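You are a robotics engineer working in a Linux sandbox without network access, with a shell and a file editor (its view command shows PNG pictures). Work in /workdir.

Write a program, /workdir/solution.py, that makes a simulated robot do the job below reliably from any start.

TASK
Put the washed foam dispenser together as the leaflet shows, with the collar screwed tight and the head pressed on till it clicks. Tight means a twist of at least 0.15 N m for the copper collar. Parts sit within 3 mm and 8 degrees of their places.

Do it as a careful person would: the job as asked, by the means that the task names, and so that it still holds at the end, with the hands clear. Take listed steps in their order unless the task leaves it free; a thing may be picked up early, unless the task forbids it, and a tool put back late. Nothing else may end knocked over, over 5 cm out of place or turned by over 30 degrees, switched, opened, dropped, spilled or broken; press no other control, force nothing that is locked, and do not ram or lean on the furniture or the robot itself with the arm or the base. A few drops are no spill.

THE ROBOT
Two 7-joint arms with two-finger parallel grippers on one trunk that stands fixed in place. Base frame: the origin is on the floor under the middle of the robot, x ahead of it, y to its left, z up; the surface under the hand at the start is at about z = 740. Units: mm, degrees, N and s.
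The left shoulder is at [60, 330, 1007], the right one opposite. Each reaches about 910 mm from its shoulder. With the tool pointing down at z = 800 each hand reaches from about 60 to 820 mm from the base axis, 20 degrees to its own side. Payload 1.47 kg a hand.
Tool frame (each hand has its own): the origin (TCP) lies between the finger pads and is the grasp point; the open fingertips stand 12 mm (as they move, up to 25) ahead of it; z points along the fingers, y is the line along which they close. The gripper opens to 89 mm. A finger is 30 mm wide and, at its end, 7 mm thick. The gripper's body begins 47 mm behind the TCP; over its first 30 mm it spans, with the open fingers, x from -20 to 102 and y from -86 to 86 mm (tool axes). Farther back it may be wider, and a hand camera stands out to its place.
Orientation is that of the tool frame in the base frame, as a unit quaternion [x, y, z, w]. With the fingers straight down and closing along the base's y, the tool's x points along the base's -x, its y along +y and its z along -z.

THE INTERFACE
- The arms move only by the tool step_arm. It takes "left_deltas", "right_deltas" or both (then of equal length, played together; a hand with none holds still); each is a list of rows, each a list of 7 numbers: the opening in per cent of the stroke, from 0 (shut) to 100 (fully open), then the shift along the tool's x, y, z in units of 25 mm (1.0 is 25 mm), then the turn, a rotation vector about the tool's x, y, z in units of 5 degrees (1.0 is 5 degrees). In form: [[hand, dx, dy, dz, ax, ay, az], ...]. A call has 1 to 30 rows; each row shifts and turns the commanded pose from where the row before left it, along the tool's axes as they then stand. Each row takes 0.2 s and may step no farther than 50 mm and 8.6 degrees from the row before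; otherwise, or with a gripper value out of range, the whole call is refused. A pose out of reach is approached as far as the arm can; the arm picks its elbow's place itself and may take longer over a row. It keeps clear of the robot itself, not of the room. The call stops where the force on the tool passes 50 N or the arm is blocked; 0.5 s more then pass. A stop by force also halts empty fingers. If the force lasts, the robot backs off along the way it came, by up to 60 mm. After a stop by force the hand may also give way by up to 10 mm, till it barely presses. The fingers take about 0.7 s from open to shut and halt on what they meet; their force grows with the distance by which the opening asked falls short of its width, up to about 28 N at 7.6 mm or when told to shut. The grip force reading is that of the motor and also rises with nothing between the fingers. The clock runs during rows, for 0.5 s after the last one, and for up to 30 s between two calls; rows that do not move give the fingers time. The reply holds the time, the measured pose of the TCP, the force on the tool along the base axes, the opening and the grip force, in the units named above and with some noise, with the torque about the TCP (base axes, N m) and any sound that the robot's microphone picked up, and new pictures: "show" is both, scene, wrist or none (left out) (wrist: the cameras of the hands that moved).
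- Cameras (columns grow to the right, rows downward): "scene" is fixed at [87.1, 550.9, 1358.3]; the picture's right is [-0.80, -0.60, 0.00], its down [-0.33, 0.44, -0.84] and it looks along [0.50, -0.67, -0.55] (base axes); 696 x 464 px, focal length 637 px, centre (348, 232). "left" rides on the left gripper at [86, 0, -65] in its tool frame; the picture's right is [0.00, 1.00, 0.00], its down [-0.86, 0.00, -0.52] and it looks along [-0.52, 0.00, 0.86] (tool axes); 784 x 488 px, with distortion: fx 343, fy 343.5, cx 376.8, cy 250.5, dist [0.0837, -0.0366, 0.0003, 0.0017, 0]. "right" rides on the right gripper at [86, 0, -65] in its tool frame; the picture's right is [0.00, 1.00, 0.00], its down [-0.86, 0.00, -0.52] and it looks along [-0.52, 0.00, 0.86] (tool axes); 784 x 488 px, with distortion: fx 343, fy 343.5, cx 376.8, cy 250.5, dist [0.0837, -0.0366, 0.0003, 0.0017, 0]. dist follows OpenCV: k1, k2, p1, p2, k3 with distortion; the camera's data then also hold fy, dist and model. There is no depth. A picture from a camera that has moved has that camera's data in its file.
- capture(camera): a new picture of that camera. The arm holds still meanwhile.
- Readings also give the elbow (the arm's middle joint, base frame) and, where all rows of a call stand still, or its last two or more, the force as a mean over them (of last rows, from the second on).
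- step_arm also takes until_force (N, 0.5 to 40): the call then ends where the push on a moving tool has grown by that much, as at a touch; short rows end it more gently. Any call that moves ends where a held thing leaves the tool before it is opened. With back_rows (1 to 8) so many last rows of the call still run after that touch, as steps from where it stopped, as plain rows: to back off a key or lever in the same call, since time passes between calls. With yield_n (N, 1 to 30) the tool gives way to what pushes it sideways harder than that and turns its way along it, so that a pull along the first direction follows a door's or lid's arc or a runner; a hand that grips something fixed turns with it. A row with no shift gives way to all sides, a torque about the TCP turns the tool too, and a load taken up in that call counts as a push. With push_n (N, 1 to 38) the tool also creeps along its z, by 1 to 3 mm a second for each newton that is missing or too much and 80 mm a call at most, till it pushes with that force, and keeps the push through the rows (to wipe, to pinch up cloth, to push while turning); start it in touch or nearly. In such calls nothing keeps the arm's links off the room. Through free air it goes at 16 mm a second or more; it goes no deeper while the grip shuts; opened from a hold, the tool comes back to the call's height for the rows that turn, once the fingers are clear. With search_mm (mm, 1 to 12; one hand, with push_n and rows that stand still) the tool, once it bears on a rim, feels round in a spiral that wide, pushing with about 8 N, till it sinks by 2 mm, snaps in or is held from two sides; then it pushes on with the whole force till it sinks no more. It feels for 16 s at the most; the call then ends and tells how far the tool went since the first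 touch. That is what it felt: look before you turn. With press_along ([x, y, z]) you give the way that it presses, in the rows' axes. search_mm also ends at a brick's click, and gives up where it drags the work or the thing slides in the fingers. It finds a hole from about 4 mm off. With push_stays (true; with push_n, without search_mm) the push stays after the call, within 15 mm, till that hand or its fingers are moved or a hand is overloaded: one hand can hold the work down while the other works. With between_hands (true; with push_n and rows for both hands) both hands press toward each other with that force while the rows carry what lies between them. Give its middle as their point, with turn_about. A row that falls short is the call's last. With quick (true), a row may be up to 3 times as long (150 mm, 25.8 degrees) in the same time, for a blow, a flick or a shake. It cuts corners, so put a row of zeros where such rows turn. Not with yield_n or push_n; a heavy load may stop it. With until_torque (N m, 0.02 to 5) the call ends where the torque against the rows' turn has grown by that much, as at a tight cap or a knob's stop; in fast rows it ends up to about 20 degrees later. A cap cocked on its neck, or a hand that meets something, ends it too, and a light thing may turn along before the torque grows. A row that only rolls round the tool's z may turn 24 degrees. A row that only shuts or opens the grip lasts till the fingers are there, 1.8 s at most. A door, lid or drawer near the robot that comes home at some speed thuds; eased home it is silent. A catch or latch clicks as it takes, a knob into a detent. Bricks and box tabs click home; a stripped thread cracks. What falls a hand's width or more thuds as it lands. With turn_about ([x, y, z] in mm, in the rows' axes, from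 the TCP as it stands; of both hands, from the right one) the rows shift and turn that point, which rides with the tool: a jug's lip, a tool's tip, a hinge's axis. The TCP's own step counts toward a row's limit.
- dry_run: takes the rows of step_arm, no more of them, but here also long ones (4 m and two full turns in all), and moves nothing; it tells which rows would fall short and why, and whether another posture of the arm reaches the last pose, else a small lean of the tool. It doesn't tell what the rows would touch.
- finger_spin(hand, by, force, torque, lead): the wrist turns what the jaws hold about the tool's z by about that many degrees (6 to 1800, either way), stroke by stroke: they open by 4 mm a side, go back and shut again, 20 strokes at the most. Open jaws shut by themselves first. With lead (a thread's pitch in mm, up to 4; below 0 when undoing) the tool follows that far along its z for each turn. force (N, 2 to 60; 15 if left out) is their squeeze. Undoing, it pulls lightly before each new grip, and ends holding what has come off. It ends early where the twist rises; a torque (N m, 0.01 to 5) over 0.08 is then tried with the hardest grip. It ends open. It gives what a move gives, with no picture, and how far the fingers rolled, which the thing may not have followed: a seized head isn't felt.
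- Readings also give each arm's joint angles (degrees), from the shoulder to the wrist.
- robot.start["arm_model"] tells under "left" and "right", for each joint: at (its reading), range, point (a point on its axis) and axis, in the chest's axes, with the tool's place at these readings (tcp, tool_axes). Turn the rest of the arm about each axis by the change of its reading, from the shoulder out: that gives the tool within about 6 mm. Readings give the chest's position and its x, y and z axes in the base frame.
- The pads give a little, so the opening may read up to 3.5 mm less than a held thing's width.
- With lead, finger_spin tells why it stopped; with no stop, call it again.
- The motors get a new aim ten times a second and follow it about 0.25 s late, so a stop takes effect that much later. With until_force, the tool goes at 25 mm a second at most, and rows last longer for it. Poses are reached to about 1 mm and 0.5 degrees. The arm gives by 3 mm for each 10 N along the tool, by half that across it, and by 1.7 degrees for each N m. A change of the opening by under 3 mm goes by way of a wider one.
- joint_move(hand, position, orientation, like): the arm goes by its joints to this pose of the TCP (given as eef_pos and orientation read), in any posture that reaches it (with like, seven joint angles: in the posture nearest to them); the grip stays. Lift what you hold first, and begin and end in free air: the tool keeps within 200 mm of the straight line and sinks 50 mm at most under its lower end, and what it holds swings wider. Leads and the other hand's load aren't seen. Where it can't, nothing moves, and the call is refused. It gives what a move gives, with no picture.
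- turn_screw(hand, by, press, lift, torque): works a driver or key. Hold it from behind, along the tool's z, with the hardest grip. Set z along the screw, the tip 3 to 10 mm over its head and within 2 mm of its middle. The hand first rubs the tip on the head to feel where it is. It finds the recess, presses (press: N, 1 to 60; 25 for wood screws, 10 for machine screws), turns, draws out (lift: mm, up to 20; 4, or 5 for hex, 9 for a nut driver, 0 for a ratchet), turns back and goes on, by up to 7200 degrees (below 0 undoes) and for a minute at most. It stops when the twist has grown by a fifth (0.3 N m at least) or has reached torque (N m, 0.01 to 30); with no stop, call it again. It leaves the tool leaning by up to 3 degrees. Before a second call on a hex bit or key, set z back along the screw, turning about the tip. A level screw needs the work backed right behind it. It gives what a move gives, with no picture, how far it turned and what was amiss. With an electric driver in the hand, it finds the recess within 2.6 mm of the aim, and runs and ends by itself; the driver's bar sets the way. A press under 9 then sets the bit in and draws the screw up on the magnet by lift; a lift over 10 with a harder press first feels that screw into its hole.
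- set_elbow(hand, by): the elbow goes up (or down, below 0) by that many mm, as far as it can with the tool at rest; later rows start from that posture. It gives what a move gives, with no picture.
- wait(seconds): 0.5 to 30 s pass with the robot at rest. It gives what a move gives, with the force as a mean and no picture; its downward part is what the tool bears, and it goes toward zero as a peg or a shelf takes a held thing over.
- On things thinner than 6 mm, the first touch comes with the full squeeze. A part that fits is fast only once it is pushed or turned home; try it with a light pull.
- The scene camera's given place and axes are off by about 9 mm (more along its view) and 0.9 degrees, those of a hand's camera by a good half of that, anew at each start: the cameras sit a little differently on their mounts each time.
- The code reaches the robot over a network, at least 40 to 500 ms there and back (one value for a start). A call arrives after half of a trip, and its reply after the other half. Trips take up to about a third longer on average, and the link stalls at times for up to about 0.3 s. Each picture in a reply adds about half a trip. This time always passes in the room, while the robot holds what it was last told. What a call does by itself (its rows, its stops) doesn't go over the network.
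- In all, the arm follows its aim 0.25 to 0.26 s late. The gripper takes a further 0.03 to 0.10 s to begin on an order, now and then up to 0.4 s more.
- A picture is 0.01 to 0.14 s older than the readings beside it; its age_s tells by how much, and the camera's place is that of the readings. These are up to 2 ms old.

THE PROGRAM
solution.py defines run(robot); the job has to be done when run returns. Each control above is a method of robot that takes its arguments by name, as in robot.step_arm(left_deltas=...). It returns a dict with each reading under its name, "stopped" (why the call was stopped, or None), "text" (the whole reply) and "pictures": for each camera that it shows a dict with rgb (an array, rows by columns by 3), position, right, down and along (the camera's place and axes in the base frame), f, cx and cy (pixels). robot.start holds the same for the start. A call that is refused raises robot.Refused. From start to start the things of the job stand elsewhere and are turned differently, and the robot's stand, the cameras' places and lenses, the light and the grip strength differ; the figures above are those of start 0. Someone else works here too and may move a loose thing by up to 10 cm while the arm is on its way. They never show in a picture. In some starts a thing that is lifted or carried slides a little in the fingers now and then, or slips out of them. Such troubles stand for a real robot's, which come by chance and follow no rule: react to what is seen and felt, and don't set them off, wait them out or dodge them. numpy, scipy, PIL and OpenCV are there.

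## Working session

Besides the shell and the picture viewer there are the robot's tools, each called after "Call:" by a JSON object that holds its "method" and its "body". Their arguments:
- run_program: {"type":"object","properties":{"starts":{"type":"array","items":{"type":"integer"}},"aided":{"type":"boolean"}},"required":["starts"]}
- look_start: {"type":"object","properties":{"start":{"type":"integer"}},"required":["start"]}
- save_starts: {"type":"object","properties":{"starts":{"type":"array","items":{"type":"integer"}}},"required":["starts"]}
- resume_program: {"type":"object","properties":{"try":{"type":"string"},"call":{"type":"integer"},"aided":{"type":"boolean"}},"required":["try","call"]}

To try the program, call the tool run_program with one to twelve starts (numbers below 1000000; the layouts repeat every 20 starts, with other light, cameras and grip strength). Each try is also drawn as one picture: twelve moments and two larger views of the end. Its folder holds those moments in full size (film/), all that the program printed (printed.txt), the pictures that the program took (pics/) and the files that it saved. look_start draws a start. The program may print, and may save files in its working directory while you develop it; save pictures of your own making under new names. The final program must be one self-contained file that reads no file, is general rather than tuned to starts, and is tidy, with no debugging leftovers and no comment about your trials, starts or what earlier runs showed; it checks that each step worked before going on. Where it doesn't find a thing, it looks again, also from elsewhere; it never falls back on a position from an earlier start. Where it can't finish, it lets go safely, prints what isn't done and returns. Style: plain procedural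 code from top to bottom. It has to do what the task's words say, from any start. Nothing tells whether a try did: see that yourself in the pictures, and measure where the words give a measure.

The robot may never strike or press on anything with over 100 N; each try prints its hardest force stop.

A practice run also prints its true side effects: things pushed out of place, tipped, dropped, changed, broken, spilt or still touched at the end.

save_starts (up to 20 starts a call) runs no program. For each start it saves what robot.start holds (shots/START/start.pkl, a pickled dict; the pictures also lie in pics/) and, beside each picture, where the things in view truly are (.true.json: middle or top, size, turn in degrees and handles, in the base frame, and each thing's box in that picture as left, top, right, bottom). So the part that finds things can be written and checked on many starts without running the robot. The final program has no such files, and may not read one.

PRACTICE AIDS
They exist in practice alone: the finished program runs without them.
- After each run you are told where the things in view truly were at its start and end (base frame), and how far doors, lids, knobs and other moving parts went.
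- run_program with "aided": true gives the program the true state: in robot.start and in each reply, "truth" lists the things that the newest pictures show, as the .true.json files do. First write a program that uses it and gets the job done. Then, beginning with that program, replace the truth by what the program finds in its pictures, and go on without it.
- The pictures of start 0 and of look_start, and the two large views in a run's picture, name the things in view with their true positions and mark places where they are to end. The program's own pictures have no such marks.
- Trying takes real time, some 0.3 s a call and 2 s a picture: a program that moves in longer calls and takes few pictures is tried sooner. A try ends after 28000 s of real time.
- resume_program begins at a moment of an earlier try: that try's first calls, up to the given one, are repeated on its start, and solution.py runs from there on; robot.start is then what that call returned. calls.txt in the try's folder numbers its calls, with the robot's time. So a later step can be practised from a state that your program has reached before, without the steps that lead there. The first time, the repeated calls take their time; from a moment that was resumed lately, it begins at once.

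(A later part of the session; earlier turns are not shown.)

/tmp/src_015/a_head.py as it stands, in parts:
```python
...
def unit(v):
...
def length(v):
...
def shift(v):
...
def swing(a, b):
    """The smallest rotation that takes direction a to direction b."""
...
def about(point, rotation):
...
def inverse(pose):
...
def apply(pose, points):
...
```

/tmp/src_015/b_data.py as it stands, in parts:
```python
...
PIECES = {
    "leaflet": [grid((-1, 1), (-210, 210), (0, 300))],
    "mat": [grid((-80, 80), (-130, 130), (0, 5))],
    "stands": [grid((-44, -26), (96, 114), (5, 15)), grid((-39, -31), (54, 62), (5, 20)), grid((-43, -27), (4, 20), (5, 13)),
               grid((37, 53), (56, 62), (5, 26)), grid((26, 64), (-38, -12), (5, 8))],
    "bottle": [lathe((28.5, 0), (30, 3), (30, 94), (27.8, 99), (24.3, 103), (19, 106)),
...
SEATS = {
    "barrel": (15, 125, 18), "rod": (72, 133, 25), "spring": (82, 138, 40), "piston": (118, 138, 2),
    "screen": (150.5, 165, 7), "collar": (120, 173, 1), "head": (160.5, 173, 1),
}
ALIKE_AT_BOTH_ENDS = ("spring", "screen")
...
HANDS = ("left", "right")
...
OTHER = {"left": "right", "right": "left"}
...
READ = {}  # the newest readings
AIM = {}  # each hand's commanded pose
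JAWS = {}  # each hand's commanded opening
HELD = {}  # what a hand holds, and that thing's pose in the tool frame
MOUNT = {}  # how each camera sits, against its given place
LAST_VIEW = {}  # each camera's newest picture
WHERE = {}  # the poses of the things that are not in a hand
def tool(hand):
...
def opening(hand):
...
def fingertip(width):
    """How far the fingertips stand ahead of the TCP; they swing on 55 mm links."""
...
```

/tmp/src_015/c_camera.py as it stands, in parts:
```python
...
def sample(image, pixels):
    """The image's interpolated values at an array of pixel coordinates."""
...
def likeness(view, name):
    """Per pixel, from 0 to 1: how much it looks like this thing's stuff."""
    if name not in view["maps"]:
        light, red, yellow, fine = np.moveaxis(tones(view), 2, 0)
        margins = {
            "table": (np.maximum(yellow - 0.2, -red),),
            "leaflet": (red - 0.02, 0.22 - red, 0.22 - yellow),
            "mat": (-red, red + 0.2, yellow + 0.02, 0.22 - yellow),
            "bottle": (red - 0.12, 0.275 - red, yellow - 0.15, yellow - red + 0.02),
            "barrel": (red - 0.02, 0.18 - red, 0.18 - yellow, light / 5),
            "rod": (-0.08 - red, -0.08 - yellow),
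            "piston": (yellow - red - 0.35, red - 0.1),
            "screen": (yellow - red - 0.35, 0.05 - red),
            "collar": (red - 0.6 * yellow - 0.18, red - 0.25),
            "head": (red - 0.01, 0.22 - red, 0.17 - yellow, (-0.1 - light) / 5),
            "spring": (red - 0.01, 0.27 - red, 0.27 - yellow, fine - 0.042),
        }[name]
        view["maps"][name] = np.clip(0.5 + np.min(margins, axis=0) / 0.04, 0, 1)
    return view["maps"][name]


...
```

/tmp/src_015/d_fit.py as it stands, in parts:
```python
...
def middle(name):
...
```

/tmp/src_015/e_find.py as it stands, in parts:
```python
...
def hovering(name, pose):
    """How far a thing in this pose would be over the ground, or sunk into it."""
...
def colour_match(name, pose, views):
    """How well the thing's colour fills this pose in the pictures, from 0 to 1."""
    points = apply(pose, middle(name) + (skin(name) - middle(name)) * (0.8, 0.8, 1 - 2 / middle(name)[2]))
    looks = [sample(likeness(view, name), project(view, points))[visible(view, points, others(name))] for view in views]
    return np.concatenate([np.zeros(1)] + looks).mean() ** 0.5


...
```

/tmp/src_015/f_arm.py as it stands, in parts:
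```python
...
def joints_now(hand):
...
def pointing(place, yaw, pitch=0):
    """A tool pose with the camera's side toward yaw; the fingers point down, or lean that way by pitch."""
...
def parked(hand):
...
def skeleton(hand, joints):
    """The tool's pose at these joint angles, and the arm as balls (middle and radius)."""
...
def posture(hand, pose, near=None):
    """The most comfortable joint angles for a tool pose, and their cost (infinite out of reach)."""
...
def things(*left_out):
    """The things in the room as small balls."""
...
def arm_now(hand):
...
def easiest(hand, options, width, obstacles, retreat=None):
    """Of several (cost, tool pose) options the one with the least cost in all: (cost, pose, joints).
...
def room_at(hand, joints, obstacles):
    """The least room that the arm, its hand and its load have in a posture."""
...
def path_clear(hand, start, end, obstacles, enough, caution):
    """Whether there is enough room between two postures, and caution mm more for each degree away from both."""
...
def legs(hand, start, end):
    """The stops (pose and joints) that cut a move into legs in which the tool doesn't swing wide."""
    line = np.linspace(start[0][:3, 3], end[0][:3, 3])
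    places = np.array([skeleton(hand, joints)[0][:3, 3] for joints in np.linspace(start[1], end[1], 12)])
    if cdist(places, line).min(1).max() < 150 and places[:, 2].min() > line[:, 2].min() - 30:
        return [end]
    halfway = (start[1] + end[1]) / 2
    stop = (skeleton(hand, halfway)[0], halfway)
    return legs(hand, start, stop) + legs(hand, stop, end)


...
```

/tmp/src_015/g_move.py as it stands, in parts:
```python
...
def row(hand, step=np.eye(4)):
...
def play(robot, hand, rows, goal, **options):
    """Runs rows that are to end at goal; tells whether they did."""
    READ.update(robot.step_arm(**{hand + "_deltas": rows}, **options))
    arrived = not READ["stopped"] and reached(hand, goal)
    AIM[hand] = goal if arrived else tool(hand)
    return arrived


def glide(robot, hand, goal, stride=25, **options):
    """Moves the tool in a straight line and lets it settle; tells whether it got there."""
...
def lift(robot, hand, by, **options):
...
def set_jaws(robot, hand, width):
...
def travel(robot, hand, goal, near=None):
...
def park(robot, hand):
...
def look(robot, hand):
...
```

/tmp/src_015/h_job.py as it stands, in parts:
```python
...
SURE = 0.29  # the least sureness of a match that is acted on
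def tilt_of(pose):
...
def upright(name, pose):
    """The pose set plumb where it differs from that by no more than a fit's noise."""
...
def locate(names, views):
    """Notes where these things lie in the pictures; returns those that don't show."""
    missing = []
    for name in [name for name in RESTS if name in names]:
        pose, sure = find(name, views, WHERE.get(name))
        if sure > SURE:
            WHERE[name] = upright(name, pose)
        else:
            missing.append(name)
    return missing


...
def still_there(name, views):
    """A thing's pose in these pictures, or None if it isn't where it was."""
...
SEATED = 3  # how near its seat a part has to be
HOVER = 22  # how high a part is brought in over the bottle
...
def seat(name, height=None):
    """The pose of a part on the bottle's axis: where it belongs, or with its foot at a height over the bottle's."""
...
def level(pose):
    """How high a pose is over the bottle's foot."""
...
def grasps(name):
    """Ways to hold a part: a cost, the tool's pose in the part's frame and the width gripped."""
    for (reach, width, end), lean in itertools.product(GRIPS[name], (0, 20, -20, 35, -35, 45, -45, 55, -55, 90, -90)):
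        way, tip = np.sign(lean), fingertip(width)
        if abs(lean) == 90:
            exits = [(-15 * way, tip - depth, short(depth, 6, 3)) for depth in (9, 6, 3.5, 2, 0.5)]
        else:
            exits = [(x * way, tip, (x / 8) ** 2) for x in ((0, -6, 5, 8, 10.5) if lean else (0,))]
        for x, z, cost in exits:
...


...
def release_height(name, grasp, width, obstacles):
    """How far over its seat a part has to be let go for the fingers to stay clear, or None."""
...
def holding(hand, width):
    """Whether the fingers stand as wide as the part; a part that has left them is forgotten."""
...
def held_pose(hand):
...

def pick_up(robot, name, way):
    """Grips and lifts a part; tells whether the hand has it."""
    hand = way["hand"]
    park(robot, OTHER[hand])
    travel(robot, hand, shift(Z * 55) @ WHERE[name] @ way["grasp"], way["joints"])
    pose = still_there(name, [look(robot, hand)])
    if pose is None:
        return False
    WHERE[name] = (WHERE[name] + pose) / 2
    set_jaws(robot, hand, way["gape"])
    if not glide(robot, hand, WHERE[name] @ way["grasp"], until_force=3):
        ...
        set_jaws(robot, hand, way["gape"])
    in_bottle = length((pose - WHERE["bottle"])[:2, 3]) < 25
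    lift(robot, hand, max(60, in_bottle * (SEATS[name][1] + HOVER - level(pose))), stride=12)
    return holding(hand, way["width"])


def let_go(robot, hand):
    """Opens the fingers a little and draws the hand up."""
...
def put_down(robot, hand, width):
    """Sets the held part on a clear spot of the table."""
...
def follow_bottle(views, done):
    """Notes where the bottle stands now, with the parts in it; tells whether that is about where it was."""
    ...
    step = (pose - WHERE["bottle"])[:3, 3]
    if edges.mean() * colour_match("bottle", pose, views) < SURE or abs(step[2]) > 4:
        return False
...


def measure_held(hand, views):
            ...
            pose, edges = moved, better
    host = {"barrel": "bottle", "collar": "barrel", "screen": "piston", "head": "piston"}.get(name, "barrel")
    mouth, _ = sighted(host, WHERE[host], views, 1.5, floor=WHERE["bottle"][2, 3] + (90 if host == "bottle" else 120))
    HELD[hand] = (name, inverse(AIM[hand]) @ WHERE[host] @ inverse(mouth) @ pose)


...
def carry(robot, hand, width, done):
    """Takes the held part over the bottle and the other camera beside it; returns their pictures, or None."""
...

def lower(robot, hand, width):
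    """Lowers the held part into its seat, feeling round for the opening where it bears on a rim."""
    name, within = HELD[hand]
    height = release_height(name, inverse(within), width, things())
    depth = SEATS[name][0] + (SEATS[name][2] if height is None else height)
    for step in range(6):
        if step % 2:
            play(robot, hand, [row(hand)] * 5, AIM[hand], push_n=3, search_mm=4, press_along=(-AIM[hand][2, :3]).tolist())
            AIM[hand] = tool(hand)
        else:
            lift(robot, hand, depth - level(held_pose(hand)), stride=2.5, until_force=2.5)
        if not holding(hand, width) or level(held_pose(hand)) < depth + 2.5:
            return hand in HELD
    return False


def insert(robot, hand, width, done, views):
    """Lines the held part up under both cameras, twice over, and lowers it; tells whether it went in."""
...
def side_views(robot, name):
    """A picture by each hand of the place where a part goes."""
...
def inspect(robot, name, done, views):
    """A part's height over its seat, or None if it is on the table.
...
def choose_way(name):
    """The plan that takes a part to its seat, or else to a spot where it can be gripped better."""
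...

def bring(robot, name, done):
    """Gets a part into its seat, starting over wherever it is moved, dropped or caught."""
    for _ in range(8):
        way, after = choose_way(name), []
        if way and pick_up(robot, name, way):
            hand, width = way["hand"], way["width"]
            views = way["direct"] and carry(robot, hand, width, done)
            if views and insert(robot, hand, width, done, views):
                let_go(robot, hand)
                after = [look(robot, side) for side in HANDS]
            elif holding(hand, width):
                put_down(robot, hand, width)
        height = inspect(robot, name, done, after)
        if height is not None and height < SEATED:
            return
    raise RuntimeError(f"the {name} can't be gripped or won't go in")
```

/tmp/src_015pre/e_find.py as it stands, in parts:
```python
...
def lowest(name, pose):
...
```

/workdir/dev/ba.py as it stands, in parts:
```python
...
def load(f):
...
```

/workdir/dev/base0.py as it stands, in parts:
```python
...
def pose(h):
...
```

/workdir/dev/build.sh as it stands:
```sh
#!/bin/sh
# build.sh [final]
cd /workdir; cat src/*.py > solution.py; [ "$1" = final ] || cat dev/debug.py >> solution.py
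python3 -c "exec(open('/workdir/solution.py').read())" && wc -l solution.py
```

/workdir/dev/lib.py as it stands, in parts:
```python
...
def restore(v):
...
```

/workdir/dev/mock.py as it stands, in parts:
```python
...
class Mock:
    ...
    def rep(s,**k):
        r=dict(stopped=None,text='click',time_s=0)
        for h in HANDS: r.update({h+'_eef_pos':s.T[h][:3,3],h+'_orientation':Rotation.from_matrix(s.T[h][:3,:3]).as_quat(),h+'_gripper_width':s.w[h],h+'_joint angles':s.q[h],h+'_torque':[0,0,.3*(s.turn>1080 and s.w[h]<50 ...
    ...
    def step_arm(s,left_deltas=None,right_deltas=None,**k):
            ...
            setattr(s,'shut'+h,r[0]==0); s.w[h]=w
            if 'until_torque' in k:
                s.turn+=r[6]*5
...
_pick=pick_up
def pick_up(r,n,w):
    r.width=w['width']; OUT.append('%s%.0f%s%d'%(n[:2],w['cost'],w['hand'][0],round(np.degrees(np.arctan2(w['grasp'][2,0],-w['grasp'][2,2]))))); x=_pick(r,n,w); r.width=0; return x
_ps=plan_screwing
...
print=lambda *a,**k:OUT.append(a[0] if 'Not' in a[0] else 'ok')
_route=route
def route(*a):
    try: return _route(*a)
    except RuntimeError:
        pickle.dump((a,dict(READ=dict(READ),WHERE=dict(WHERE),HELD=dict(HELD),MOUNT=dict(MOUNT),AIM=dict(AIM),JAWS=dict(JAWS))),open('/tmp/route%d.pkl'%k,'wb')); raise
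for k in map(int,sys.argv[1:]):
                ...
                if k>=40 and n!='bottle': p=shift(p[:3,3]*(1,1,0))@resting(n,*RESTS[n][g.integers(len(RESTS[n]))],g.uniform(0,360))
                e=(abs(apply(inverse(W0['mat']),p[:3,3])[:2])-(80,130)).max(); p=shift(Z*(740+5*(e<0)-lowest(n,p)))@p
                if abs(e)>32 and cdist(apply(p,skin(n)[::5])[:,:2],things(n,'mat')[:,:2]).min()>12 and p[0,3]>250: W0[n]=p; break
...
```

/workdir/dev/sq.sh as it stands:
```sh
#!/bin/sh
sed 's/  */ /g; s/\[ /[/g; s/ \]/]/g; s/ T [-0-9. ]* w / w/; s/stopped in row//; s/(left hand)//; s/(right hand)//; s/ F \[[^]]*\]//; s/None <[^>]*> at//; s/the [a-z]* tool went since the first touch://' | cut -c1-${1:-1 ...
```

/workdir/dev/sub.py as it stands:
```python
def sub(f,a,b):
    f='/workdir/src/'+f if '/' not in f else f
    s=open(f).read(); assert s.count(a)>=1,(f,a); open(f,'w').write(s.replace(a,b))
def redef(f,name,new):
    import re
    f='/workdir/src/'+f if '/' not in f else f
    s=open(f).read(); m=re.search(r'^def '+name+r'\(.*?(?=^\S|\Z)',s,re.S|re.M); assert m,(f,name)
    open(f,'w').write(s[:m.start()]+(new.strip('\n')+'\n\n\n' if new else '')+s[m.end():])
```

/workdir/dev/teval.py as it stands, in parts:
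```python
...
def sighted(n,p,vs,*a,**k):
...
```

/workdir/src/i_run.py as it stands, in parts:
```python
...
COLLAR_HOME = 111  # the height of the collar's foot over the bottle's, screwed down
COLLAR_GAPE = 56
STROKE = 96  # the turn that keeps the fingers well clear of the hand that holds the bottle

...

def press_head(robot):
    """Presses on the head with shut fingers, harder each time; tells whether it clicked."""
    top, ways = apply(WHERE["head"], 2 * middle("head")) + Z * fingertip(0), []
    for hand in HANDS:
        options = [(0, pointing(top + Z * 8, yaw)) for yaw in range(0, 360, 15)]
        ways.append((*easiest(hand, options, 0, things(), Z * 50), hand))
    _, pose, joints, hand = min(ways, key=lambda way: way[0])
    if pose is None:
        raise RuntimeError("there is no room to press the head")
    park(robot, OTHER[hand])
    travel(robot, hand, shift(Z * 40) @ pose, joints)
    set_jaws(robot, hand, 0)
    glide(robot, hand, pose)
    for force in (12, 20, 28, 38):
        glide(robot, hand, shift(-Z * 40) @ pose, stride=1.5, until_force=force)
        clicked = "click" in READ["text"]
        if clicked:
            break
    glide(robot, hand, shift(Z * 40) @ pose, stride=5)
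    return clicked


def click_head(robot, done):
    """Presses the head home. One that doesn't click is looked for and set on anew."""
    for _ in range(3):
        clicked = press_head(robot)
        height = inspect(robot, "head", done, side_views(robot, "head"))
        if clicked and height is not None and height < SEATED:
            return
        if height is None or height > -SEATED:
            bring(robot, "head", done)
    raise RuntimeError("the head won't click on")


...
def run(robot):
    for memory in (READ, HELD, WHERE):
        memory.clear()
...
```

View /workdir/v/a.png

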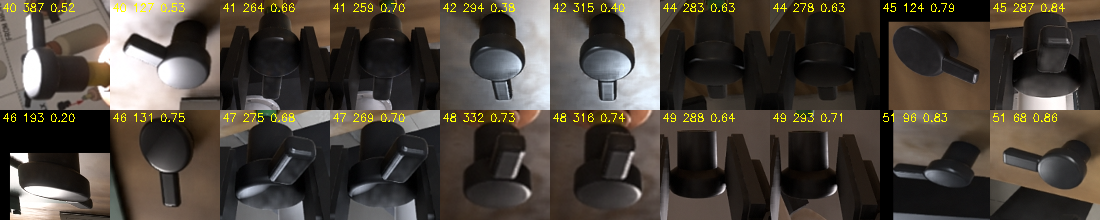

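```bash
cd /workdir && export OMP_NUM_THREADS=1 OPENBLAS_NUM_THREADS=1; cat > /tmp/e1.py <<'E'
exec(open('/workdir/dev/sub.py').read())
# memory, gloss
sub('c_camera.py','''    if name not in view["maps"]:
        light, red''','''    if view["maps"].get("stuff") != name:
        light, red''')
sub('c_camera.py','''        view["maps"][name] = np.clip(0.5 + np.min(margins, axis=0) / 0.04, 0, 1)
    return view["maps"][name]''','''        view["maps"].update(stuff=name, likeness=np.clip(0.5 + np.min(margins, axis=0) / 0.04, 0, 1))
    return view["maps"]["likeness"]''')
sub('c_camera.py','''            "spring": (red''','''            "glossy head": (red - 0.01, 0.25 - red, 0.23 - yellow),
            "spring": (red''')
sub('e_find.py','''    looks = [sample(likeness(view, name), project''','''    stuff = "glossy head" if name == "head" else name
    looks = [sample(likeness(view, stuff), project''')
# legs
sub('f_arm.py','''    if cdist(places, line).min(1).max() < 150 and places[:, 2].min() > line[:, 2].min() - 30:
''','''    direct = cdist(places, line).min(1).max() < 150 and places[:, 2].min() > line[:, 2].min() - 30
    if direct and abs(end[1] - start[1]).max() < (140 if hand in HELD else 360):
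''')
# resting
redef('h_job.py','upright','''
def settled(name, pose):
    """The pose stood plumb, or laid flat on the ground, where it differs from that by no more than a fit's noise."""
    centre, axis = apply(pose, middle(name)), pose[:3, 2]
    if tilt_of(pose) < 4.5:
        return about(centre, swing(axis, Z)) @ pose
    if name in ALIKE_AT_BOTH_ENDS and abs(tilt_of(pose) - 90) < 8 and abs(hovering(name, pose)) < 3:
        flat = about(centre, swing(axis, axis * (1, 1, 0))) @ pose
        return shift(-Z * hovering(name, flat)) @ flat
    return pose
''')
sub('h_job.py','WHERE[name] = upright(name, pose)','WHERE[name] = settled(name, pose)')
sub('h_job.py','(9, 6, 3.5, 2, 0.5)','(9, 6, 3.5, 2)')
sub('h_job.py','''def pick_up(robot, name, way):
    """Grips and lifts a part; tells whether the hand has it."""''','''def pick_up(robot, name, way, confirmed):
    """Grips and lifts a part; tells whether the hand has it. A place that isn't confirmed must show the part."""''')
sub('h_job.py','''    if pose is None:
        return False
    WHERE[name] = (WHERE[name] + pose) / 2
''','''    if pose is not None:
        WHERE[name] = (WHERE[name] + pose) / 2
    elif not confirmed:
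        return False
    in_bottle = length((WHERE[name] - WHERE["bottle"])[:2, 3]) < 25
    rise = max(60, in_bottle * (SEATS[name][1] + HOVER - level(WHERE[name])))
''')
sub('h_job.py','''    in_bottle = length((pose - WHERE["bottle"])[:2, 3]) < 25
    lift(robot, hand, max(60, in_bottle * (SEATS[name][1] + HOVER - level(pose))), stride=12)
''','''    lift(robot, hand, rise, stride=12)
''')
sub('h_job.py','< SURE or abs(step[2]) > 4:','< SURE - 0.05 * (length(step[:2]) < 3) or abs(step[2]) > 7:')
redef('h_job.py','lower','''
def lower(robot, hand, width):
    """Lowers the held part into its seat, feeling round for the opening where it bears on a rim."""
    name, within = HELD[hand]
    height = release_height(name, inverse(within), width, things())
    depth = SEATS[name][0] + (SEATS[name][2] if height is None else height)
    for spiral in (0, 2, 3, 4):
        if spiral:
            play(robot, hand, [row(hand)] * 5, AIM[hand], push_n=3, search_mm=spiral, press_along=(-AIM[hand][2, :3]).tolist())
            AIM[hand] = tool(hand)
        if holding(hand, width) and level(held_pose(hand)) > depth + 1.5:
            lift(robot, hand, depth - level(held_pose(hand)), stride=2, until_force=6)
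        if not holding(hand, width) or level(held_pose(hand)) < SEATS[name][0] + SEATS[name][2] + 2.5:
            return hand in HELD
    return False
''')
redef('h_job.py','bring','''
def bring(robot, name, done):
    """Gets a part into its seat, starting over wherever it is moved, dropped or caught."""
    confirmed = False
    for _ in range(8):
        way, after = choose_way(name), []
        place = apply(WHERE[name], middle(name))
        if way and pick_up(robot, name, way, confirmed):
            hand, width = way["hand"], way["width"]
            views = way["direct"] and carry(robot, hand, width, done)
            if views and insert(robot, hand, width, done, views):
                let_go(robot, hand)
                after = [look(robot, side) for side in HANDS]
            elif holding(hand, width):
                put_down(robot, hand, width)
        height = inspect(robot, name, done, after)
        if height is not None and height < SEATED + 2 * (name == "head"):
            return
        confirmed = length(apply(WHERE[name], middle(name)) - place) < 3
    raise RuntimeError(f"the {name} can't be gripped or won't go in")
''')
sub('b_data.py','"head": (160.5, 173, 1)','"head": (159, 173, 1)')
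E
python3 /tmp/e1.py; grep -h -E "lift<lower|lower<insert|^LOWER|MEASURE_HELD" runs/015_start4[0-2]/debug.txt | sed 's/ T [-0-9.]* [-0-9.]*//; s/stopped in row/row/; s/(left hand)//; s/MEASURE_HELD.* at /M /' | cut -c1-150 | grep -v "^M " | head -70
```

```text
  #35 t71 lift<lower r [549.9  82.6 884.2] F [ 0.3  0.  -0.9] w 38.7 | bottle(564,69,803,0,21) barrel(564,69,824,1)
LOWER (right 38.40) -> True 
  #62 t143 lift<lower l [565.1  60.9 902.4] F [0.  0.4 0.1] w 8.1 | barrel(563,69,814,0) rod(562,69,859,1)
LOWER (left 8) -> True 
  #87 t201 lift<lower r [562.4  68.2 900.8] F [-0.1  0.4 -0.1] w 12.0 | rod(562,68,845,1) spring(562,67,870,0)
LOWER (right 12.40) -> True 
  #141 t331 lift<lower l [562.5  69.8 913.1] F [-0.1  0.3 -0.2] w 16.2 | piston(563,68,882,1)
LOWER (left 16) -> True 
  #165 t375 lift<lower r [563.   65.9 932. ] F [-0.8 -0.1  0.5] w 10.6 | piston(563,68,881,0) screen(563,68,904,3)
LOWER (right 10.50) -> True 
  #283 t669 lift<lower l [556.7  49.3 881.6] F [-1.1  0.4 -0.2] w 47.3 row 27 : FORCE | bottle(562,68,803,0,21) barrel(562,69,814,0) rod(562,69,845,0)
LOWER (left 47.30) -> True 
  #383 t904 lift<lower r [561.8  68.5 945.5] F [ 0.1 -0.7 -0.1] w 31.6 row 11 (right hand): FORCE | rod(561,69,845,1) spring(561,69,840,1) piston(561,
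LOWER (right 30.50) -> True 
  #39 t102 lift<lower l [455.9 193.6 888.8] F [ 0.7 -0.3 -0.6] w 38.2 | barrel(442,208,827,1)
LOWER (left 38.40) -> True 
  #63 t146 lift<lower r [442.2 207.2 900.1] F [-0.7  0.2  0.2] w 8.2 | barrel(443,208,814,0) rod(443,208,854,1)
LOWER (right 8) -> True 
  #88 t192 lift<lower l [442.5 207.5 900.6] F [-0.1  0.4  1. ] w 12.4 | spring(443,208,870,0)
LOWER (left 12.40) -> True 
  #116 t237 lift<lower l [441.7 207.6 911.8] F [ 0.9 -0.3  1.9] w 15.7 | barrel(442,208,814,0) rod(442,208,845,0) spring(442,208,840,0) piston(442,208
LOWER (left 16) -> True 
  #141 t278 lift<lower l [441.4 208.4 932. ] F [ 0.2 -0.2  0.5] w 10.5 | screen(442,208,905,1)
LOWER (left 10.50) -> True 
  #167 t326 lift<lower l [441.1 209.4 890.6] F [ 0.3 -0.8 -1.7] w 47.4 | bottle(441,208,803,0,70) rod(442,209,845,0) piston(442,208,882,0) screen(441,
LOWER (left 47.30) -> True 
  #267 t533 lift<lower l [441.6 207.2 947.3] F [-0.3  0.5  0.2] w 31.7 row 10 : FORCE | piston(442,207,882,1) screen(441,207,903,5) head(431,210,919,0
  #268 t551 lower<insert l [442.1 207.1 944. ] F [ 1.  -0.3  4. ] w 31.7 the left tool went since the first touch: [0.0, -0.1, -2.3] | rod(442,208,845
LOWER (left 30.50) -> True 
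  #35 t90 lift<lower r [453.5 142.  889.4] F [-1.  -0.1  0.5] w 38.7 | bottle(466,134,803,0,-154) barrel(467,133,824,0)
LOWER (right 38.40) -> True 
  #58 t150 lift<lower r [466.3 126.  901.5] F [-1.6 -0.7 -0.5] w 8.0 row 25 (right hand): FORCE | barrel(466,134,814,0) rod(467,135,858,1)
  #59 t168 lower<insert r [470.  123.6 902.1] F [-1.3  0.7  2.4] w 8.0 the right tool went since the first touch: [3.8, -2.3, 0.6] | bottle(468,133,80
  #60 t170 lift<lower r [470.2 123.3 902.1] F [-0.1  0.2  1.7] w 8.0 row 3 (right hand): FORCE | bottle(468,133,803,1,-154) barrel(469,133,815,1)
  #61 t187 lower<insert r [473.9 121.5 902.8] F [-2.1  1.3  3.3] w 8.0 the right tool went since the first touch: [3.8, -2.6, 0.6] | bottle(471,132,80
  #62 t189 lift<lower r [473.8 121.2 902.8] F [-0.1  0.1  1.5] w 8.0 row 3 (right hand): FORCE 
  #63 t206 lower<insert r [474.4 120.8 902. ] F [-1.8  0.3  3.4] w 8.0 the right tool went since the first touch: [0.5, -0.8, -0.5] | bottle(472,133,8
LOWER (right 8) -> False 
  #71 t224 lift<lower r [466.8 126.7 902. ] F [-0.5  0.2  0.7] w 8.0 | barrel(469,135,814,0) rod(468,135,857,1)
LOWER (right 8) -> True 
  #94 t279 lift<lower r [469.1 134.8 898.9] F [-0.3  0.4  0.3] w 12.2 | spring(469,134,869,1)
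LOWER (right 12.40) -> True 
  #122 t339 lift<lower r [470.2 134.9 913.7] F [ 0.7 -0.7  0. ] w 15.5 | barrel(469,135,814,0) rod(469,135,845,0) piston(469,135,883,0)
LOWER (right 16) -> True 
  #145 t381 lift<lower r [467.4 135.5 932. ] F [ 0.  -0.5  0.1] w 10.2 | screen(468,135,904,0)
LOWER (right 10.50) -> True 
  #186 t471 lift<lower r [469.4 136.4 892.4] F [-0.1  0.8 -0.5] w 47.0 | bottle(470,135,803,0,-158) rod(470,134,845,1) spring(470,134,840,1) piston(46
LOWER (right 47.30) -> True 
```

```bash
cd /workdir && export OMP_NUM_THREADS=1 OPENBLAS_NUM_THREADS=1; python3 dev/story.py runs/015* | cut -c1-420
```

```text
40 |ba =0.17 |ro =0.71 |sp =0 |pi-MISS#104 |pi =-1.5 |sc =-0.5 |co SLIP#180 thud |co down#208 SLIP#208 thud down#209 |co down#238 |co =-0.6 11t t! T! T! =-8.5 |he =1.10 snap nopre#399 =-6.8 nopre#415 =-6.2 nopre#431 =-5.9 Not done: head (the head won't click on).
41 |ba =0.43 |ro =0.24 |sp =0 |pi =-0.3 |sc =-0.6 |co =0.74 11t t! T! T! =-8.5 |he s =-1.3 snap nopre#284 =-5.4 nopre#299 =-5.7 nopre#313 =-5.5 Not done: head (the head won't click on).
42 |ba =-0.1 |ro s s B#61(3,-1,t3,y0) s nolow#63 =1.21 |sp =0 |pi =-1.4 |sc =-0.0 |co nofol#164 =1.19 11t t! T! T! =-8.4 |he-MISS#273 |he-MISS#294 |he-MISS#315 |he-MISS#337 |he-MISS#358 |he-MISS#379 |he-MISS#400 |he-MISS#421 Not done: head (the head can't be gripped or won't go in).
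43 
44 |ba =0.05 |ro =0.49 |sp =0 |pi-MISS#99 |pi =-0.6 |sc =-0.8 |co s s B#185(4,3,t1,y-1) =0.75 11t t! T! T! =-9.1 |he s =-1.1 snap nopre#302 =-6.7 nopre#322 =-6.4 B#336(4,0,t3,y0) nopre#337 =-6.0 Not done: head (the head won't click on).
45 |ba s =0.58 |ro s =1.43 |sp =0 |pi =-0.8 |sc-MISS#129 |sc =0.48 |co s B#197(1,1,t1,y29) =0.07 10t t! T! T! =-8.4 |he s =-0.7 snap nopre#314 =-5.9 nopre#330 =-5.8 nopre#345 =-8.6 Not done: head (the head won't click on).
46 |ba =-1.0 |ro =-0.1 |sp =0 |pi =-0.7 |sc =0.18 |co =-0.6 11t t! T! T! =-8.9 |he =None#287 =None#311 Not done: head (can't find the head).
47 |ba nofol#29 s =0.77 |ro =0.43 |sp =0 |pi =-1.5 |sc s =-1.2 |co s B#182(0,-3,t1,y26) =-0.1 10t t! T! T! =-9.1 |he =2.87 snap nopre#294 =-5.8 nopre#310 =-5.5 nopre#327 =-5.8 Not done: head (the head won't click on).
48 |ba =0.41 |ro =0.30 |sp =0 |pi-MISS#101 |pi =-0.1 |sc =-0.1 |co s =0.02 11t t! T! T! =-8.6 |he s =-0.6 snap nopre#309 =-5.8 nopre#326 =-5.9 nopre#342 =-5.5 Not done: head (the head won't click on).
49 |ba =1.00 |ro =0.13 |sp SLIP#78 |sp =0 |pi s =-0.1 |sc =-1.2 |co s B#197(0,-1,t1,y22) =-0.5 11t t! T! T! =-9.3 |he =1.84 snap nopre#311 =None#319 =None#342 Not done: head (can't find the head).
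51 |ba =0.39 |ro =0.16 |sp =0 |pi =-0.3 |sc REF REF REF REF Not done: screen, collar, head (the right arm has no clear w down#126
55 
```

```bash
cd /workdir && export OMP_NUM_THREADS=1 OPENBLAS_NUM_THREADS=1; cat > /tmp/e2.py <<'E'
exec(open('/workdir/dev/sub.py').read())
sub('b_data.py','"head": (159, 173, 1)','"head": (159.5, 173, 1)')
sub('h_job.py','height < SEATED + 2 * (name == "head")','height < SEATED')
sub('h_job.py','''    host = {"barrel": "bottle", "collar": "barrel", "screen": "piston", "head": "piston"}.get(name, "barrel")
    mouth, _ = sighted(host, WHERE[host], views, 1.5, floor=WHERE["bottle"][2, 3] + (90 if host == "bottle" else 120))
    HELD[hand] = (name, inverse(AIM[hand]) @ WHERE[host] @ inverse(mouth) @ pose)
''','''    errors = []
    for host in HOSTS[name]:
        mouth, _ = sighted(host, WHERE[host], views, 1.5, floor=WHERE["bottle"][2, 3] + (90 if host == "bottle" else 120))
        errors.append((mouth - WHERE[host])[:3, 3])
    HELD[hand] = (name, inverse(AIM[hand]) @ shift(-np.mean(errors, axis=0)) @ pose)
''')
sub('b_data.py','''ALIKE_AT''','''# What each part is lined up with.
HOSTS = {
    "barrel": ["bottle"], "rod": ["barrel"], "spring": ["barrel"], "piston": ["barrel"], "screen": ["piston"],
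    "collar": ["barrel", "bottle"], "head": ["piston"],
}
ALIKE_AT''')
sub('i_run.py','''COLLAR_GAPE = 56
''','''HEAD_HOME = 155  # the same for the head, clicked on
COLLAR_GAPE = 56
''')
redef('i_run.py','press_head','''
def press_head(robot):
    """Presses on the head with shut fingers, harder each time; tells whether it has clicked home."""
    home, ways = seat("head", HEAD_HOME + fingertip(0))[:3, 3] + 2 * middle("head"), []
    for hand in HANDS:
        options = [(0, pointing(home + Z * 13, yaw)) for yaw in range(0, 360, 15)]
        ways.append((*easiest(hand, options, 0, things(), Z * 50), hand))
    _, pose, joints, hand = min(ways, key=lambda way: way[0])
    if pose is None:
        raise RuntimeError("there is no room to press the head")
    park(robot, OTHER[hand])
    travel(robot, hand, shift(Z * 40) @ pose, joints)
    if still_there("head", [look(robot, hand)]) is None and not follow_bottle([LAST_VIEW[hand]], []):
        return False
    set_jaws(robot, hand, 0)
    for force in (12, 18, 26):
        glide(robot, hand, pose, stride=8)
        glide(robot, hand, shift(-Z * 25) @ pose, stride=1.5, until_force=force)
        off = abs(tool(hand)[2, 3] - home[2])
        clicked = off < 1.5 or off < 4 and "snap" in READ["text"]
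        if clicked or not READ["stopped"]:
            break
    glide(robot, hand, shift(Z * 40) @ pose, stride=5)
    return clicked
''')
redef('i_run.py','click_head','''
def click_head(robot, done):
    """Presses the head home. One that doesn't click is looked for and, if need be, set on anew."""
    for _ in range(4):
        if press_head(robot):
            return
        height = inspect(robot, "head", done, side_views(robot, "head"))
        if height is None or height > SEATED:
            bring(robot, "head", done)
    raise RuntimeError("the head won't click on")
''')
E
python3 /tmp/e2.py; grep -n "moved\|Someone\|someone" runs/015*/printed.txt | head; cat dev/story.py
```

```text
# story.py runs... : one line per run with the events
import re,sys
for d in sys.argv[1:]:
    o=[]; n=0; b=None
    for l in open(d+'/debug.txt'):
        m=re.match(r'  #(\d+) (\S+) (\S+)',l)
        if m:
            n=int(m[1])
            if m[3].startswith('lower<'): o.append('s')
            if m[3].startswith('put_down') and o[-1][:4]!='down': o.append('down#%d'%n)
            if m[3].startswith('twist'): o.append(('T' if 'tighten' in m[3] else 't')+('!' if 'stopped' in l else ''))
            if 'left the tool' in l: o.append('SLIP#%d'%n)
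            h=re.search(r'heard: (\w+)',l)
            if h: o.append(h[1])
            k=re.search(r'bottle\((-?\d+),(-?\d+),\d+,(\d+),(-?\d+)',l)
            if k:
                k=list(map(int,k.groups()))
                if b and (abs(k[0]-b[0])+abs(k[1]-b[1])>4 or k[2]>2 or abs((k[3]-b[3]+180)%360-180)>6): o.append('B#%d(%d,%d,t%d,y%d)'%(n,k[0]-b[0],k[1]-b[1],k[2],(k[3]-b[3]+180)%360-180))
                b=k
        elif l.startswith('PICK_UP'): o.append('|'+l[9:11]+('' if 'True' in l else '-MISS#%d'%n))
        elif l.startswith(('LOWER','FOLLOW','INSERT','COIL','TIGHTEN','PRESS')) and 'False' in l: o.append('no%s#%d'%(l[:3].lower(),n))
        elif l.startswith('ON_BOTTLE'): o.append('=%s'%l.split('-> ')[1].strip()[:4]+('#%d'%n if 'None' in l else ''))
        elif l.startswith('REFUSED'): o.append('REF')
        elif l.startswith(('Done','Not done','Traceback')): o.append(l.strip()[:60] if l[0]!='D' else 'DONE')
    print(d.split('start')[1],re.sub(r'(t ){3,}',lambda m:'%dt '%(len(m[0])//2),' '.join(o)))
```

```bash
cd /workdir && export OMP_NUM_THREADS=1 OPENBLAS_NUM_THREADS=1; cat > /tmp/e3.py <<'E'
exec(open('/workdir/dev/sub.py').read())
sub('i_run.py','def press_head(robot):','def press_head(robot, confirmed):')
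sub('i_run.py','''    if still_there("head", [look(robot, hand)]) is None and not follow_bottle([LAST_VIEW[hand]], []):''','''    if not confirmed and still_there("head", [look(robot, hand)]) is None:''')
sub('i_run.py','''        off = abs(tool(hand)[2, 3] - home[2])
        clicked = off < 1.5 or off < 4 and "snap" in READ["text"]
        if clicked or not READ["stopped"]:
            break
    glide(robot, hand, shift(Z * 40) @ pose, stride=5)
    return clicked
''','''        down = abs(tool(hand)[2, 3] - home[2]) < 2.5
        if down and any("snap" in sound for sound in HEARD) or not READ["stopped"]:
            break
    glide(robot, hand, shift(Z * 40) @ pose, stride=5)
    return down
''')
sub('i_run.py','''    for _ in range(4):
        if press_head(robot):''','''    for attempt in range(4):
        if press_head(robot, attempt > 0):''')
sub('i_run.py','(READ, HELD, WHERE)','(READ, HEARD, HELD, WHERE)')
sub('b_data.py','''AIM = {}''','''HEARD = []  # the sounds heard so far
AIM = {}''')
sub('g_move.py','''    arrived = not READ''','''    HEARD.extend(line for line in READ["text"].splitlines() if line.startswith("heard"))
    arrived = not READ''')
sub('/workdir/dev/mock.py',"text='click'","text='heard: snap'")
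sub('/workdir/dev/mock.py',"lowest(n,p)","apply(p,np.concatenate(PIECES[n]))[:,2].min()")
sub('/workdir/dev/mock.py',"def pick_up(r,n,w):","def pick_up(r,n,w,c):")
sub('/workdir/dev/mock.py',"_pick(r,n,w)","_pick(r,n,w,c)")
sub('/workdir/dev/mock.py',"            if 'until_torque' in k:","            if k.get('until_force',0)>=12 and s.T[h][2,3]<954: return s.rep(stopped='force')\n            if 'until_torque' in k:")
E
python3 /tmp/e3.py; python3 - <<'E'
import pickle
L=pickle.load(open('/workdir/runs/015_start40/log.pkl','rb'))
for c,h,s in L:
    if 'heard' in s['READ']['text']: print(s['READ']['text']); print(s['READ'].keys()); break
else: print(L[-1][2]['READ'].keys())
E
(timeout 550 python3 dev/mock.py 0 11 20 21 22 23 24 25 26 27 28 29 30 31 > /tmp/m1.txt 2>&1 &) ; timeout 550 python3 dev/mock.py 40 41 42 43 44 45 46 47 48 49 50 51 > /tmp/m2.txt 2>&1; cat /tmp/m1.txt /tmp/m2.txt | cut -c1-260
```

```text
dict_keys(['stopped', 'text', 'time_s', 'left_eef_pos', 'left_orientation', 'left_ft_force', 'left_torque', 'left_gripper_width', 'left_grip_force', 'left_joint angles', 'left_elbow', 'right_eef_pos', 'right_orientation', 'right_ft_force', 'right_torque', 'right_gripper_width', 'right_grip_force', 'right_joint angles', 'right_elbow', 'chest position', 'chest axes', 'arm_model', 'left_mean force', 'right_mean force', "right joints allow a turn about the tool's z of", "left joints allow a turn about the tool's z of", 'heard', 'stopped (left hand)', 'stopped (right hand)', 'stopped in row 24 (right hand)', 'stopped in row 27 (left hand)', 'stopped in row 6 (left hand)', 'stopped in row 9 (left hand)', 'stopped in row 3 (left hand)', 'stopped in row 11 (right hand)', 'stopped in row 15 (left hand)', 'stopped in row 13 (left hand)', 'stopped in row 17 (left hand)', 'stopped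 in row 11 (left hand)', 'stopped in row 16 (left hand)', 'stopped in row 23 (left hand)', 'stopped in row 12 (left hand)'])
0 ba3r55 ro0l0 sp1r0 pi0l0 sc0r0 co0l0 [l 3.3] he0r0 ok jm 72 t 38 near5:stroke/<genexpr>
11 ba3r-45 ro1l-20 sp1l0 pi0r-20 sc1r-20 co0r-20 [l 3.8] he0l0 ok jm 76 t 33 near5:stroke/<genexpr>
20 ba3r-45 ro0l0 sp1r0 pi0l0 sc0l0 co0l0 [l 3.7] he1r20 ok jm 78 t 46 near5:stroke/<genexpr>
21 ba2l55 ro0l0 sp2l0 pi1l-20 sc1l-20 co0r-20 [l 4.1] he0l0 ok jm 89 t 45 near5:stroke/<genexpr>
22 ba3r-45 ro1l-20 sp1l0 pi0r0 sc1r-20 co0r0 [r 5.5] he0l-20 ok jm 88 t 51 near5:stroke/<genexpr>
23 ba3r-45 ro1l-20 sp2r0 pi0r-20 sc1r-20 co0l0 [r 3.9] he0r-20 ok jm 83 t 50 near5:stroke/<genexpr>
24 ba3r-45 ro1l-20 sp2r-20 pi0l0 sc0r0 co0l0 [l 3.7] he0r-20 ok jm 84 t 51 near5:stroke/<genexpr>
25 ba3l-45 ro1r-20 sp1l0 pi0r20 sc6l90 co0l0 [l 5.0] he0r20 ok jm 82 t 53 near5:stroke/<genexpr>
26 ba3r-55 ro1l-20 sp1l0 pi0l-20 sc1r20 co0l0 [l 4.4] he2r20 ok jm 79 t 52 near5:stroke/<genexpr>
27 ba3r-45 ro1l20 sp2l-20 pi5l-20 sc0l0 co0r20 [l 4.3] he0l-20 ok jm 85 t 56 near5:stroke/<genexpr>
28 ba3r-45 ro1l-20 sp1l0 pi0l0 sc0l0 co0r0 [l 4.6] he0r-20 ok jm 76 t 38 near5:stroke/<genexpr>
40 ba3r-45 ro0l0 sp1r0 pi0l0 sc6r90 co9l145 Not done: collar, head (the right arm has no clear way). jm 53 t 44
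41 ba2l-55 ro0l0 sp8l-90 pi10l145 pi6l-45 sc7l90 co0r0 [l 4.5] he12l145 he2l-20 ok jm 137 t 108 near5:stroke/<genexpr>
42 ba3r-45 ro0l0 sp7l90 pi0l-20 sc0l0 co10r135 co5l90 [l 4.5] he7l-35 ok jm 106 t 73 near5:stroke/<genexpr> reach[ 76  10  -2 138 -91  31 132][120  12 -48 139 -85  23 129]:lift/pick_up
43 ba3r-45 ro1r-20 sp8r-90 pi6r90 sc1r-20 co11r145 co2r-45 [l 4.0] he12r145 he7l55 ok jm 108 t 101 near5:stroke/<genexpr>
44 ba3r-45 ro1l-20 sp1r0 pi0l0 sc7l-35 co9l-90 [l 3.7] he7r-90 ok jm 77 t 58 near5:stroke/<genexpr>
45 ba3l-45 ro1l-20 sp1r0 pi5r-45 sc0r0 co9l145 co4l-55 [l 4.3] he13l145 he2l-55 ok jm 117 t 94 near5:stroke/<genexpr>
```

```bash
cd /workdir && export OMP_NUM_THREADS=1 OPENBLAS_NUM_THREADS=1; python3 - <<'E'
exec(open('/workdir/dev/sub.py').read())
sub('/workdir/dev/mock.py','''    try: return _route(*a)
    except RuntimeError:
        pickle.dump((a,dict(READ=dict(READ),WHERE=dict(WHERE),HELD=dict(HELD),MOUNT=dict(MOUNT),AIM=dict(AIM),JAWS=dict(JAWS))),open('/tmp/route%d.pkl'%k,'wb')); raise''','''    r=_route(*a)
    if not r:
        OUT.append('noroute:'+sys._getframe(2).f_code.co_name+'/'+sys._getframe(3).f_code.co_name+'/'+sys._getframe(4).f_code.co_name)
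        if not os.path.exists('/tmp/route%d.pkl'%k): pickle.dump((a,dict(READ=dict(READ),WHERE=dict(WHERE),HELD=dict(HELD),MOUNT=dict(MOUNT),AIM=dict(AIM),JAWS=dict(JAWS))),open('/tmp/route%d.pkl'%k,'wb'))
    return r''')
E
rm -f /tmp/route*.pkl; (timeout 550 python3 dev/mock.py 40 > /tmp/m1.txt 2>&1 &); timeout 500 python3 dev/teval.py on runs/015_start4[0269] 2>&1 | cut -c1-420; cat /tmp/m1.txt
```

```text
40 ba 0.2(55*54 b41 x0) ro 0.6(88*96 b58 x17) sp 0.0(0*0 b59 x0) pi -1.2(56*96 b54 x0) sc -1.2(51*86 b53 x0) co 1.3(57*95 b72 x12) co 1.2(58*95 b63 x12) he -0.1(57*90 b53) he -1.5(49*99 b84) he 0.1(60*98 b77) he -0.7(58*96 b76)
42 ba 0.1(56*80 b45 x0) ro 1.3(85*96 b53 x13) sp 0.0(32*0 b49 x0) pi -0.7(60*98 b57 x0) sc -1.0(49*84 b55 x0) co None(24*88 b55) co None(23*0 b63) co 1.6(55*98 b49 x27) co 1.2(57*97 b57 x17)
46 ba -1.1(61*62 b39 x0) ro -0.4(90*96 b54 x10) sp 0.0(0*0 b55 x0) pi -0.3(54*95 b46 x0) sc -0.5(51*88 b49 x0) co -0.1(49*98 b46 x18) co 0.4(56*95 b43 x13) he 0.1(44*72 b44) he -0.9(45*74 b50)
49 ba 1.0(59*72 b40 x0) ro 0.1(89*98 b50 x14) sp 0.0(0*0 b40 x0) pi 0.1(57*98 b48 x0) sc -1.7(54*89 b43 x1) co -0.0(50*97 b32 x14) co 0.2(60*84 b37 x12) he 0.5(53*92 b47) he -1.8(34*85 b42) he None(36*78 b41)
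40 ba3r-45 ro0l0 sp1r0 pi0l0 sc6r90 co9l145 noroute:travel/park/pick_up Not done: collar, head (the right arm has no clear way). jm 53 t 44
```

```bash
cd /workdir && export OMP_NUM_THREADS=1 OPENBLAS_NUM_THREADS=1; cat > /tmp/r.py <<'E'
exec(open('/workdir/dev/lib.py').read())
a,s=pickle.load(open('/tmp/route%s.pkl'%sys.argv[1],'rb')); restore(s)
hand,goal,joints,barred=a
print(hand,barred,HELD.keys())
for h in HANDS: print(h,tool(h)[:3,3],tool(h)[:3,2],tool(h)[:3,0],joints_now(h),opening(h))
print('goal',goal[:3,3],joints,'bottle',WHERE['bottle'][:3,3])
T,O=things(),arm_now(OTHER[hand])
for q in np.linspace(joints_now(hand),joints,16): print(skeleton(hand,q)[0][:3,3],round(room_at(hand,q,T),1),round(room_at(hand,q,O),1))
pose=tool(hand)
home, away = (unit(v[:3, 3] * (1, 1, 0)) for v in (parked(hand) - pose, pose - tool(OTHER[hand])))
for step in (Z * 70, Z * 150 + home * 40, -90 * pose[:3, 2], home * 130 + Z * 40, away * 110 + Z * 40,away * 200 + Z * 110, home * 250 + Z * 110, Z * 90 - X * 120):
    q,c=posture(hand,shift(step)@pose,joints_now(hand)); print(step,q,c,c<np.inf and (room_at(hand,q,T),room_at(hand,q,O),path_clear(hand,joints_now(hand),q,np.r_[T,O],3,0),path_clear(hand,q,joints,np.r_[T,O],3,0)))
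E
python3 /tmp/r.py 40
```

```text
right [] dict_keys([])
left [ 482.96  -56.59 1054.27] [ 0.03  0.15 -0.99] [-0.17 -0.97 -0.15] [ 44.52  25.03   1.43  68.72  -7.7   91.4  -54.  ] 88.7
right [482.57  20.35 967.  ] [ 0.5  -0.87 -0.  ] [0. 0. 1.] [ 68.52  52.24  -5.63  72.49 -65.12 115.9  129.  ] 57.99999999999999
goal [ 240. -520. 1060.] [-47.37 -43.09   0.55 137.63   0.38  85.47  13.  ] bottle [493.26   1.84 740.  ]
[482.57  20.35 967.  ] 40.0 40.0
[512.29 -46.33 980.04] 32.0 27.2
[ 529.65 -113.86  991.94] 40.0 -14.3
[ 535.36 -179.86 1002.75] 40.0 -36.3
[ 530.57 -242.3  1012.53] 40.0 -65.4
[ 516.76 -299.54 1021.34] 40.0 -64.8
[ 495.63 -350.36 1029.21] 40.0 -45.0
[ 468.97 -394.02 1036.17] 40.0 -5.3
[ 438.62 -430.21 1042.24] 40.0 40.0
[ 406.3  -459.02 1047.42] 40.0 40.0
[ 373.57 -480.9  1051.7 ] 40.0 40.0
[ 341.78 -496.64 1055.1 ] 40.0 40.0
[ 311.98 -507.22 1057.61] 40.0 40.0
[ 284.88 -513.81 1059.24] 40.0 40.0
[ 260.88 -517.66 1060.02] 40.0 40.0
[ 240. -520. 1060.] 40.0 40.0
[ 0.  0. 70.] [ 67.15  46.06  -2.9   72.29 -69.89 119.5  123.  ] 0.34865153995792586 (np.float64(40.0), np.float64(26.251310594926732), True, False)
[-16.38 -36.49 150.  ] [ 69.14  32.14  -5.14  82.79 -71.46 120.08 119.  ] 0.37479584601572896 (np.float64(40.0), np.float64(-3.1736999905725174), False, False)
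[-45.    77.94   0.  ] [ 73.83  69.68  -4.72  42.5  -67.51 126.91 118.  ] 4.204082215586802 (np.float64(40.0), np.float64(5.623437203799369), True, False)
[ -53.24 -118.6    40.  ] [ 65.13  24.68  -1.07 110.08 -64.21 113.21 140.  ] 0.2869416965896728 (np.float64(40.0), np.float64(-9.824885704643634), False, False)
[ -0.55 110.    40.  ] [  nan   nan   nan   nan   nan   nan -174.] inf False
[ -0.99 200.   110.  ] [  nan   nan   nan   nan   nan   nan -174.] inf False
[-102.39 -228.07  110.  ] [ 65.01  -2.83  -1.06 134.47 -65.93 114.7  137.  ] 0.3022076398768384 (np.float64(40.0), np.float64(14.810334531467518), False, False)
[-120.    0.   90.] [ 77.65  36.29  -1.66  84.08 -61.45 128.16 130.  ] 0.26464028407164064 (np.float64(40.0), np.float64(-41.28651069349972), False, False)
```

```bash
cd /workdir && dev/build.sh && rm -rf /tmp/src_016 && cp -r src /tmp/src_016; pgrep -fa mock.py
```

```text
1659 solution.py
```

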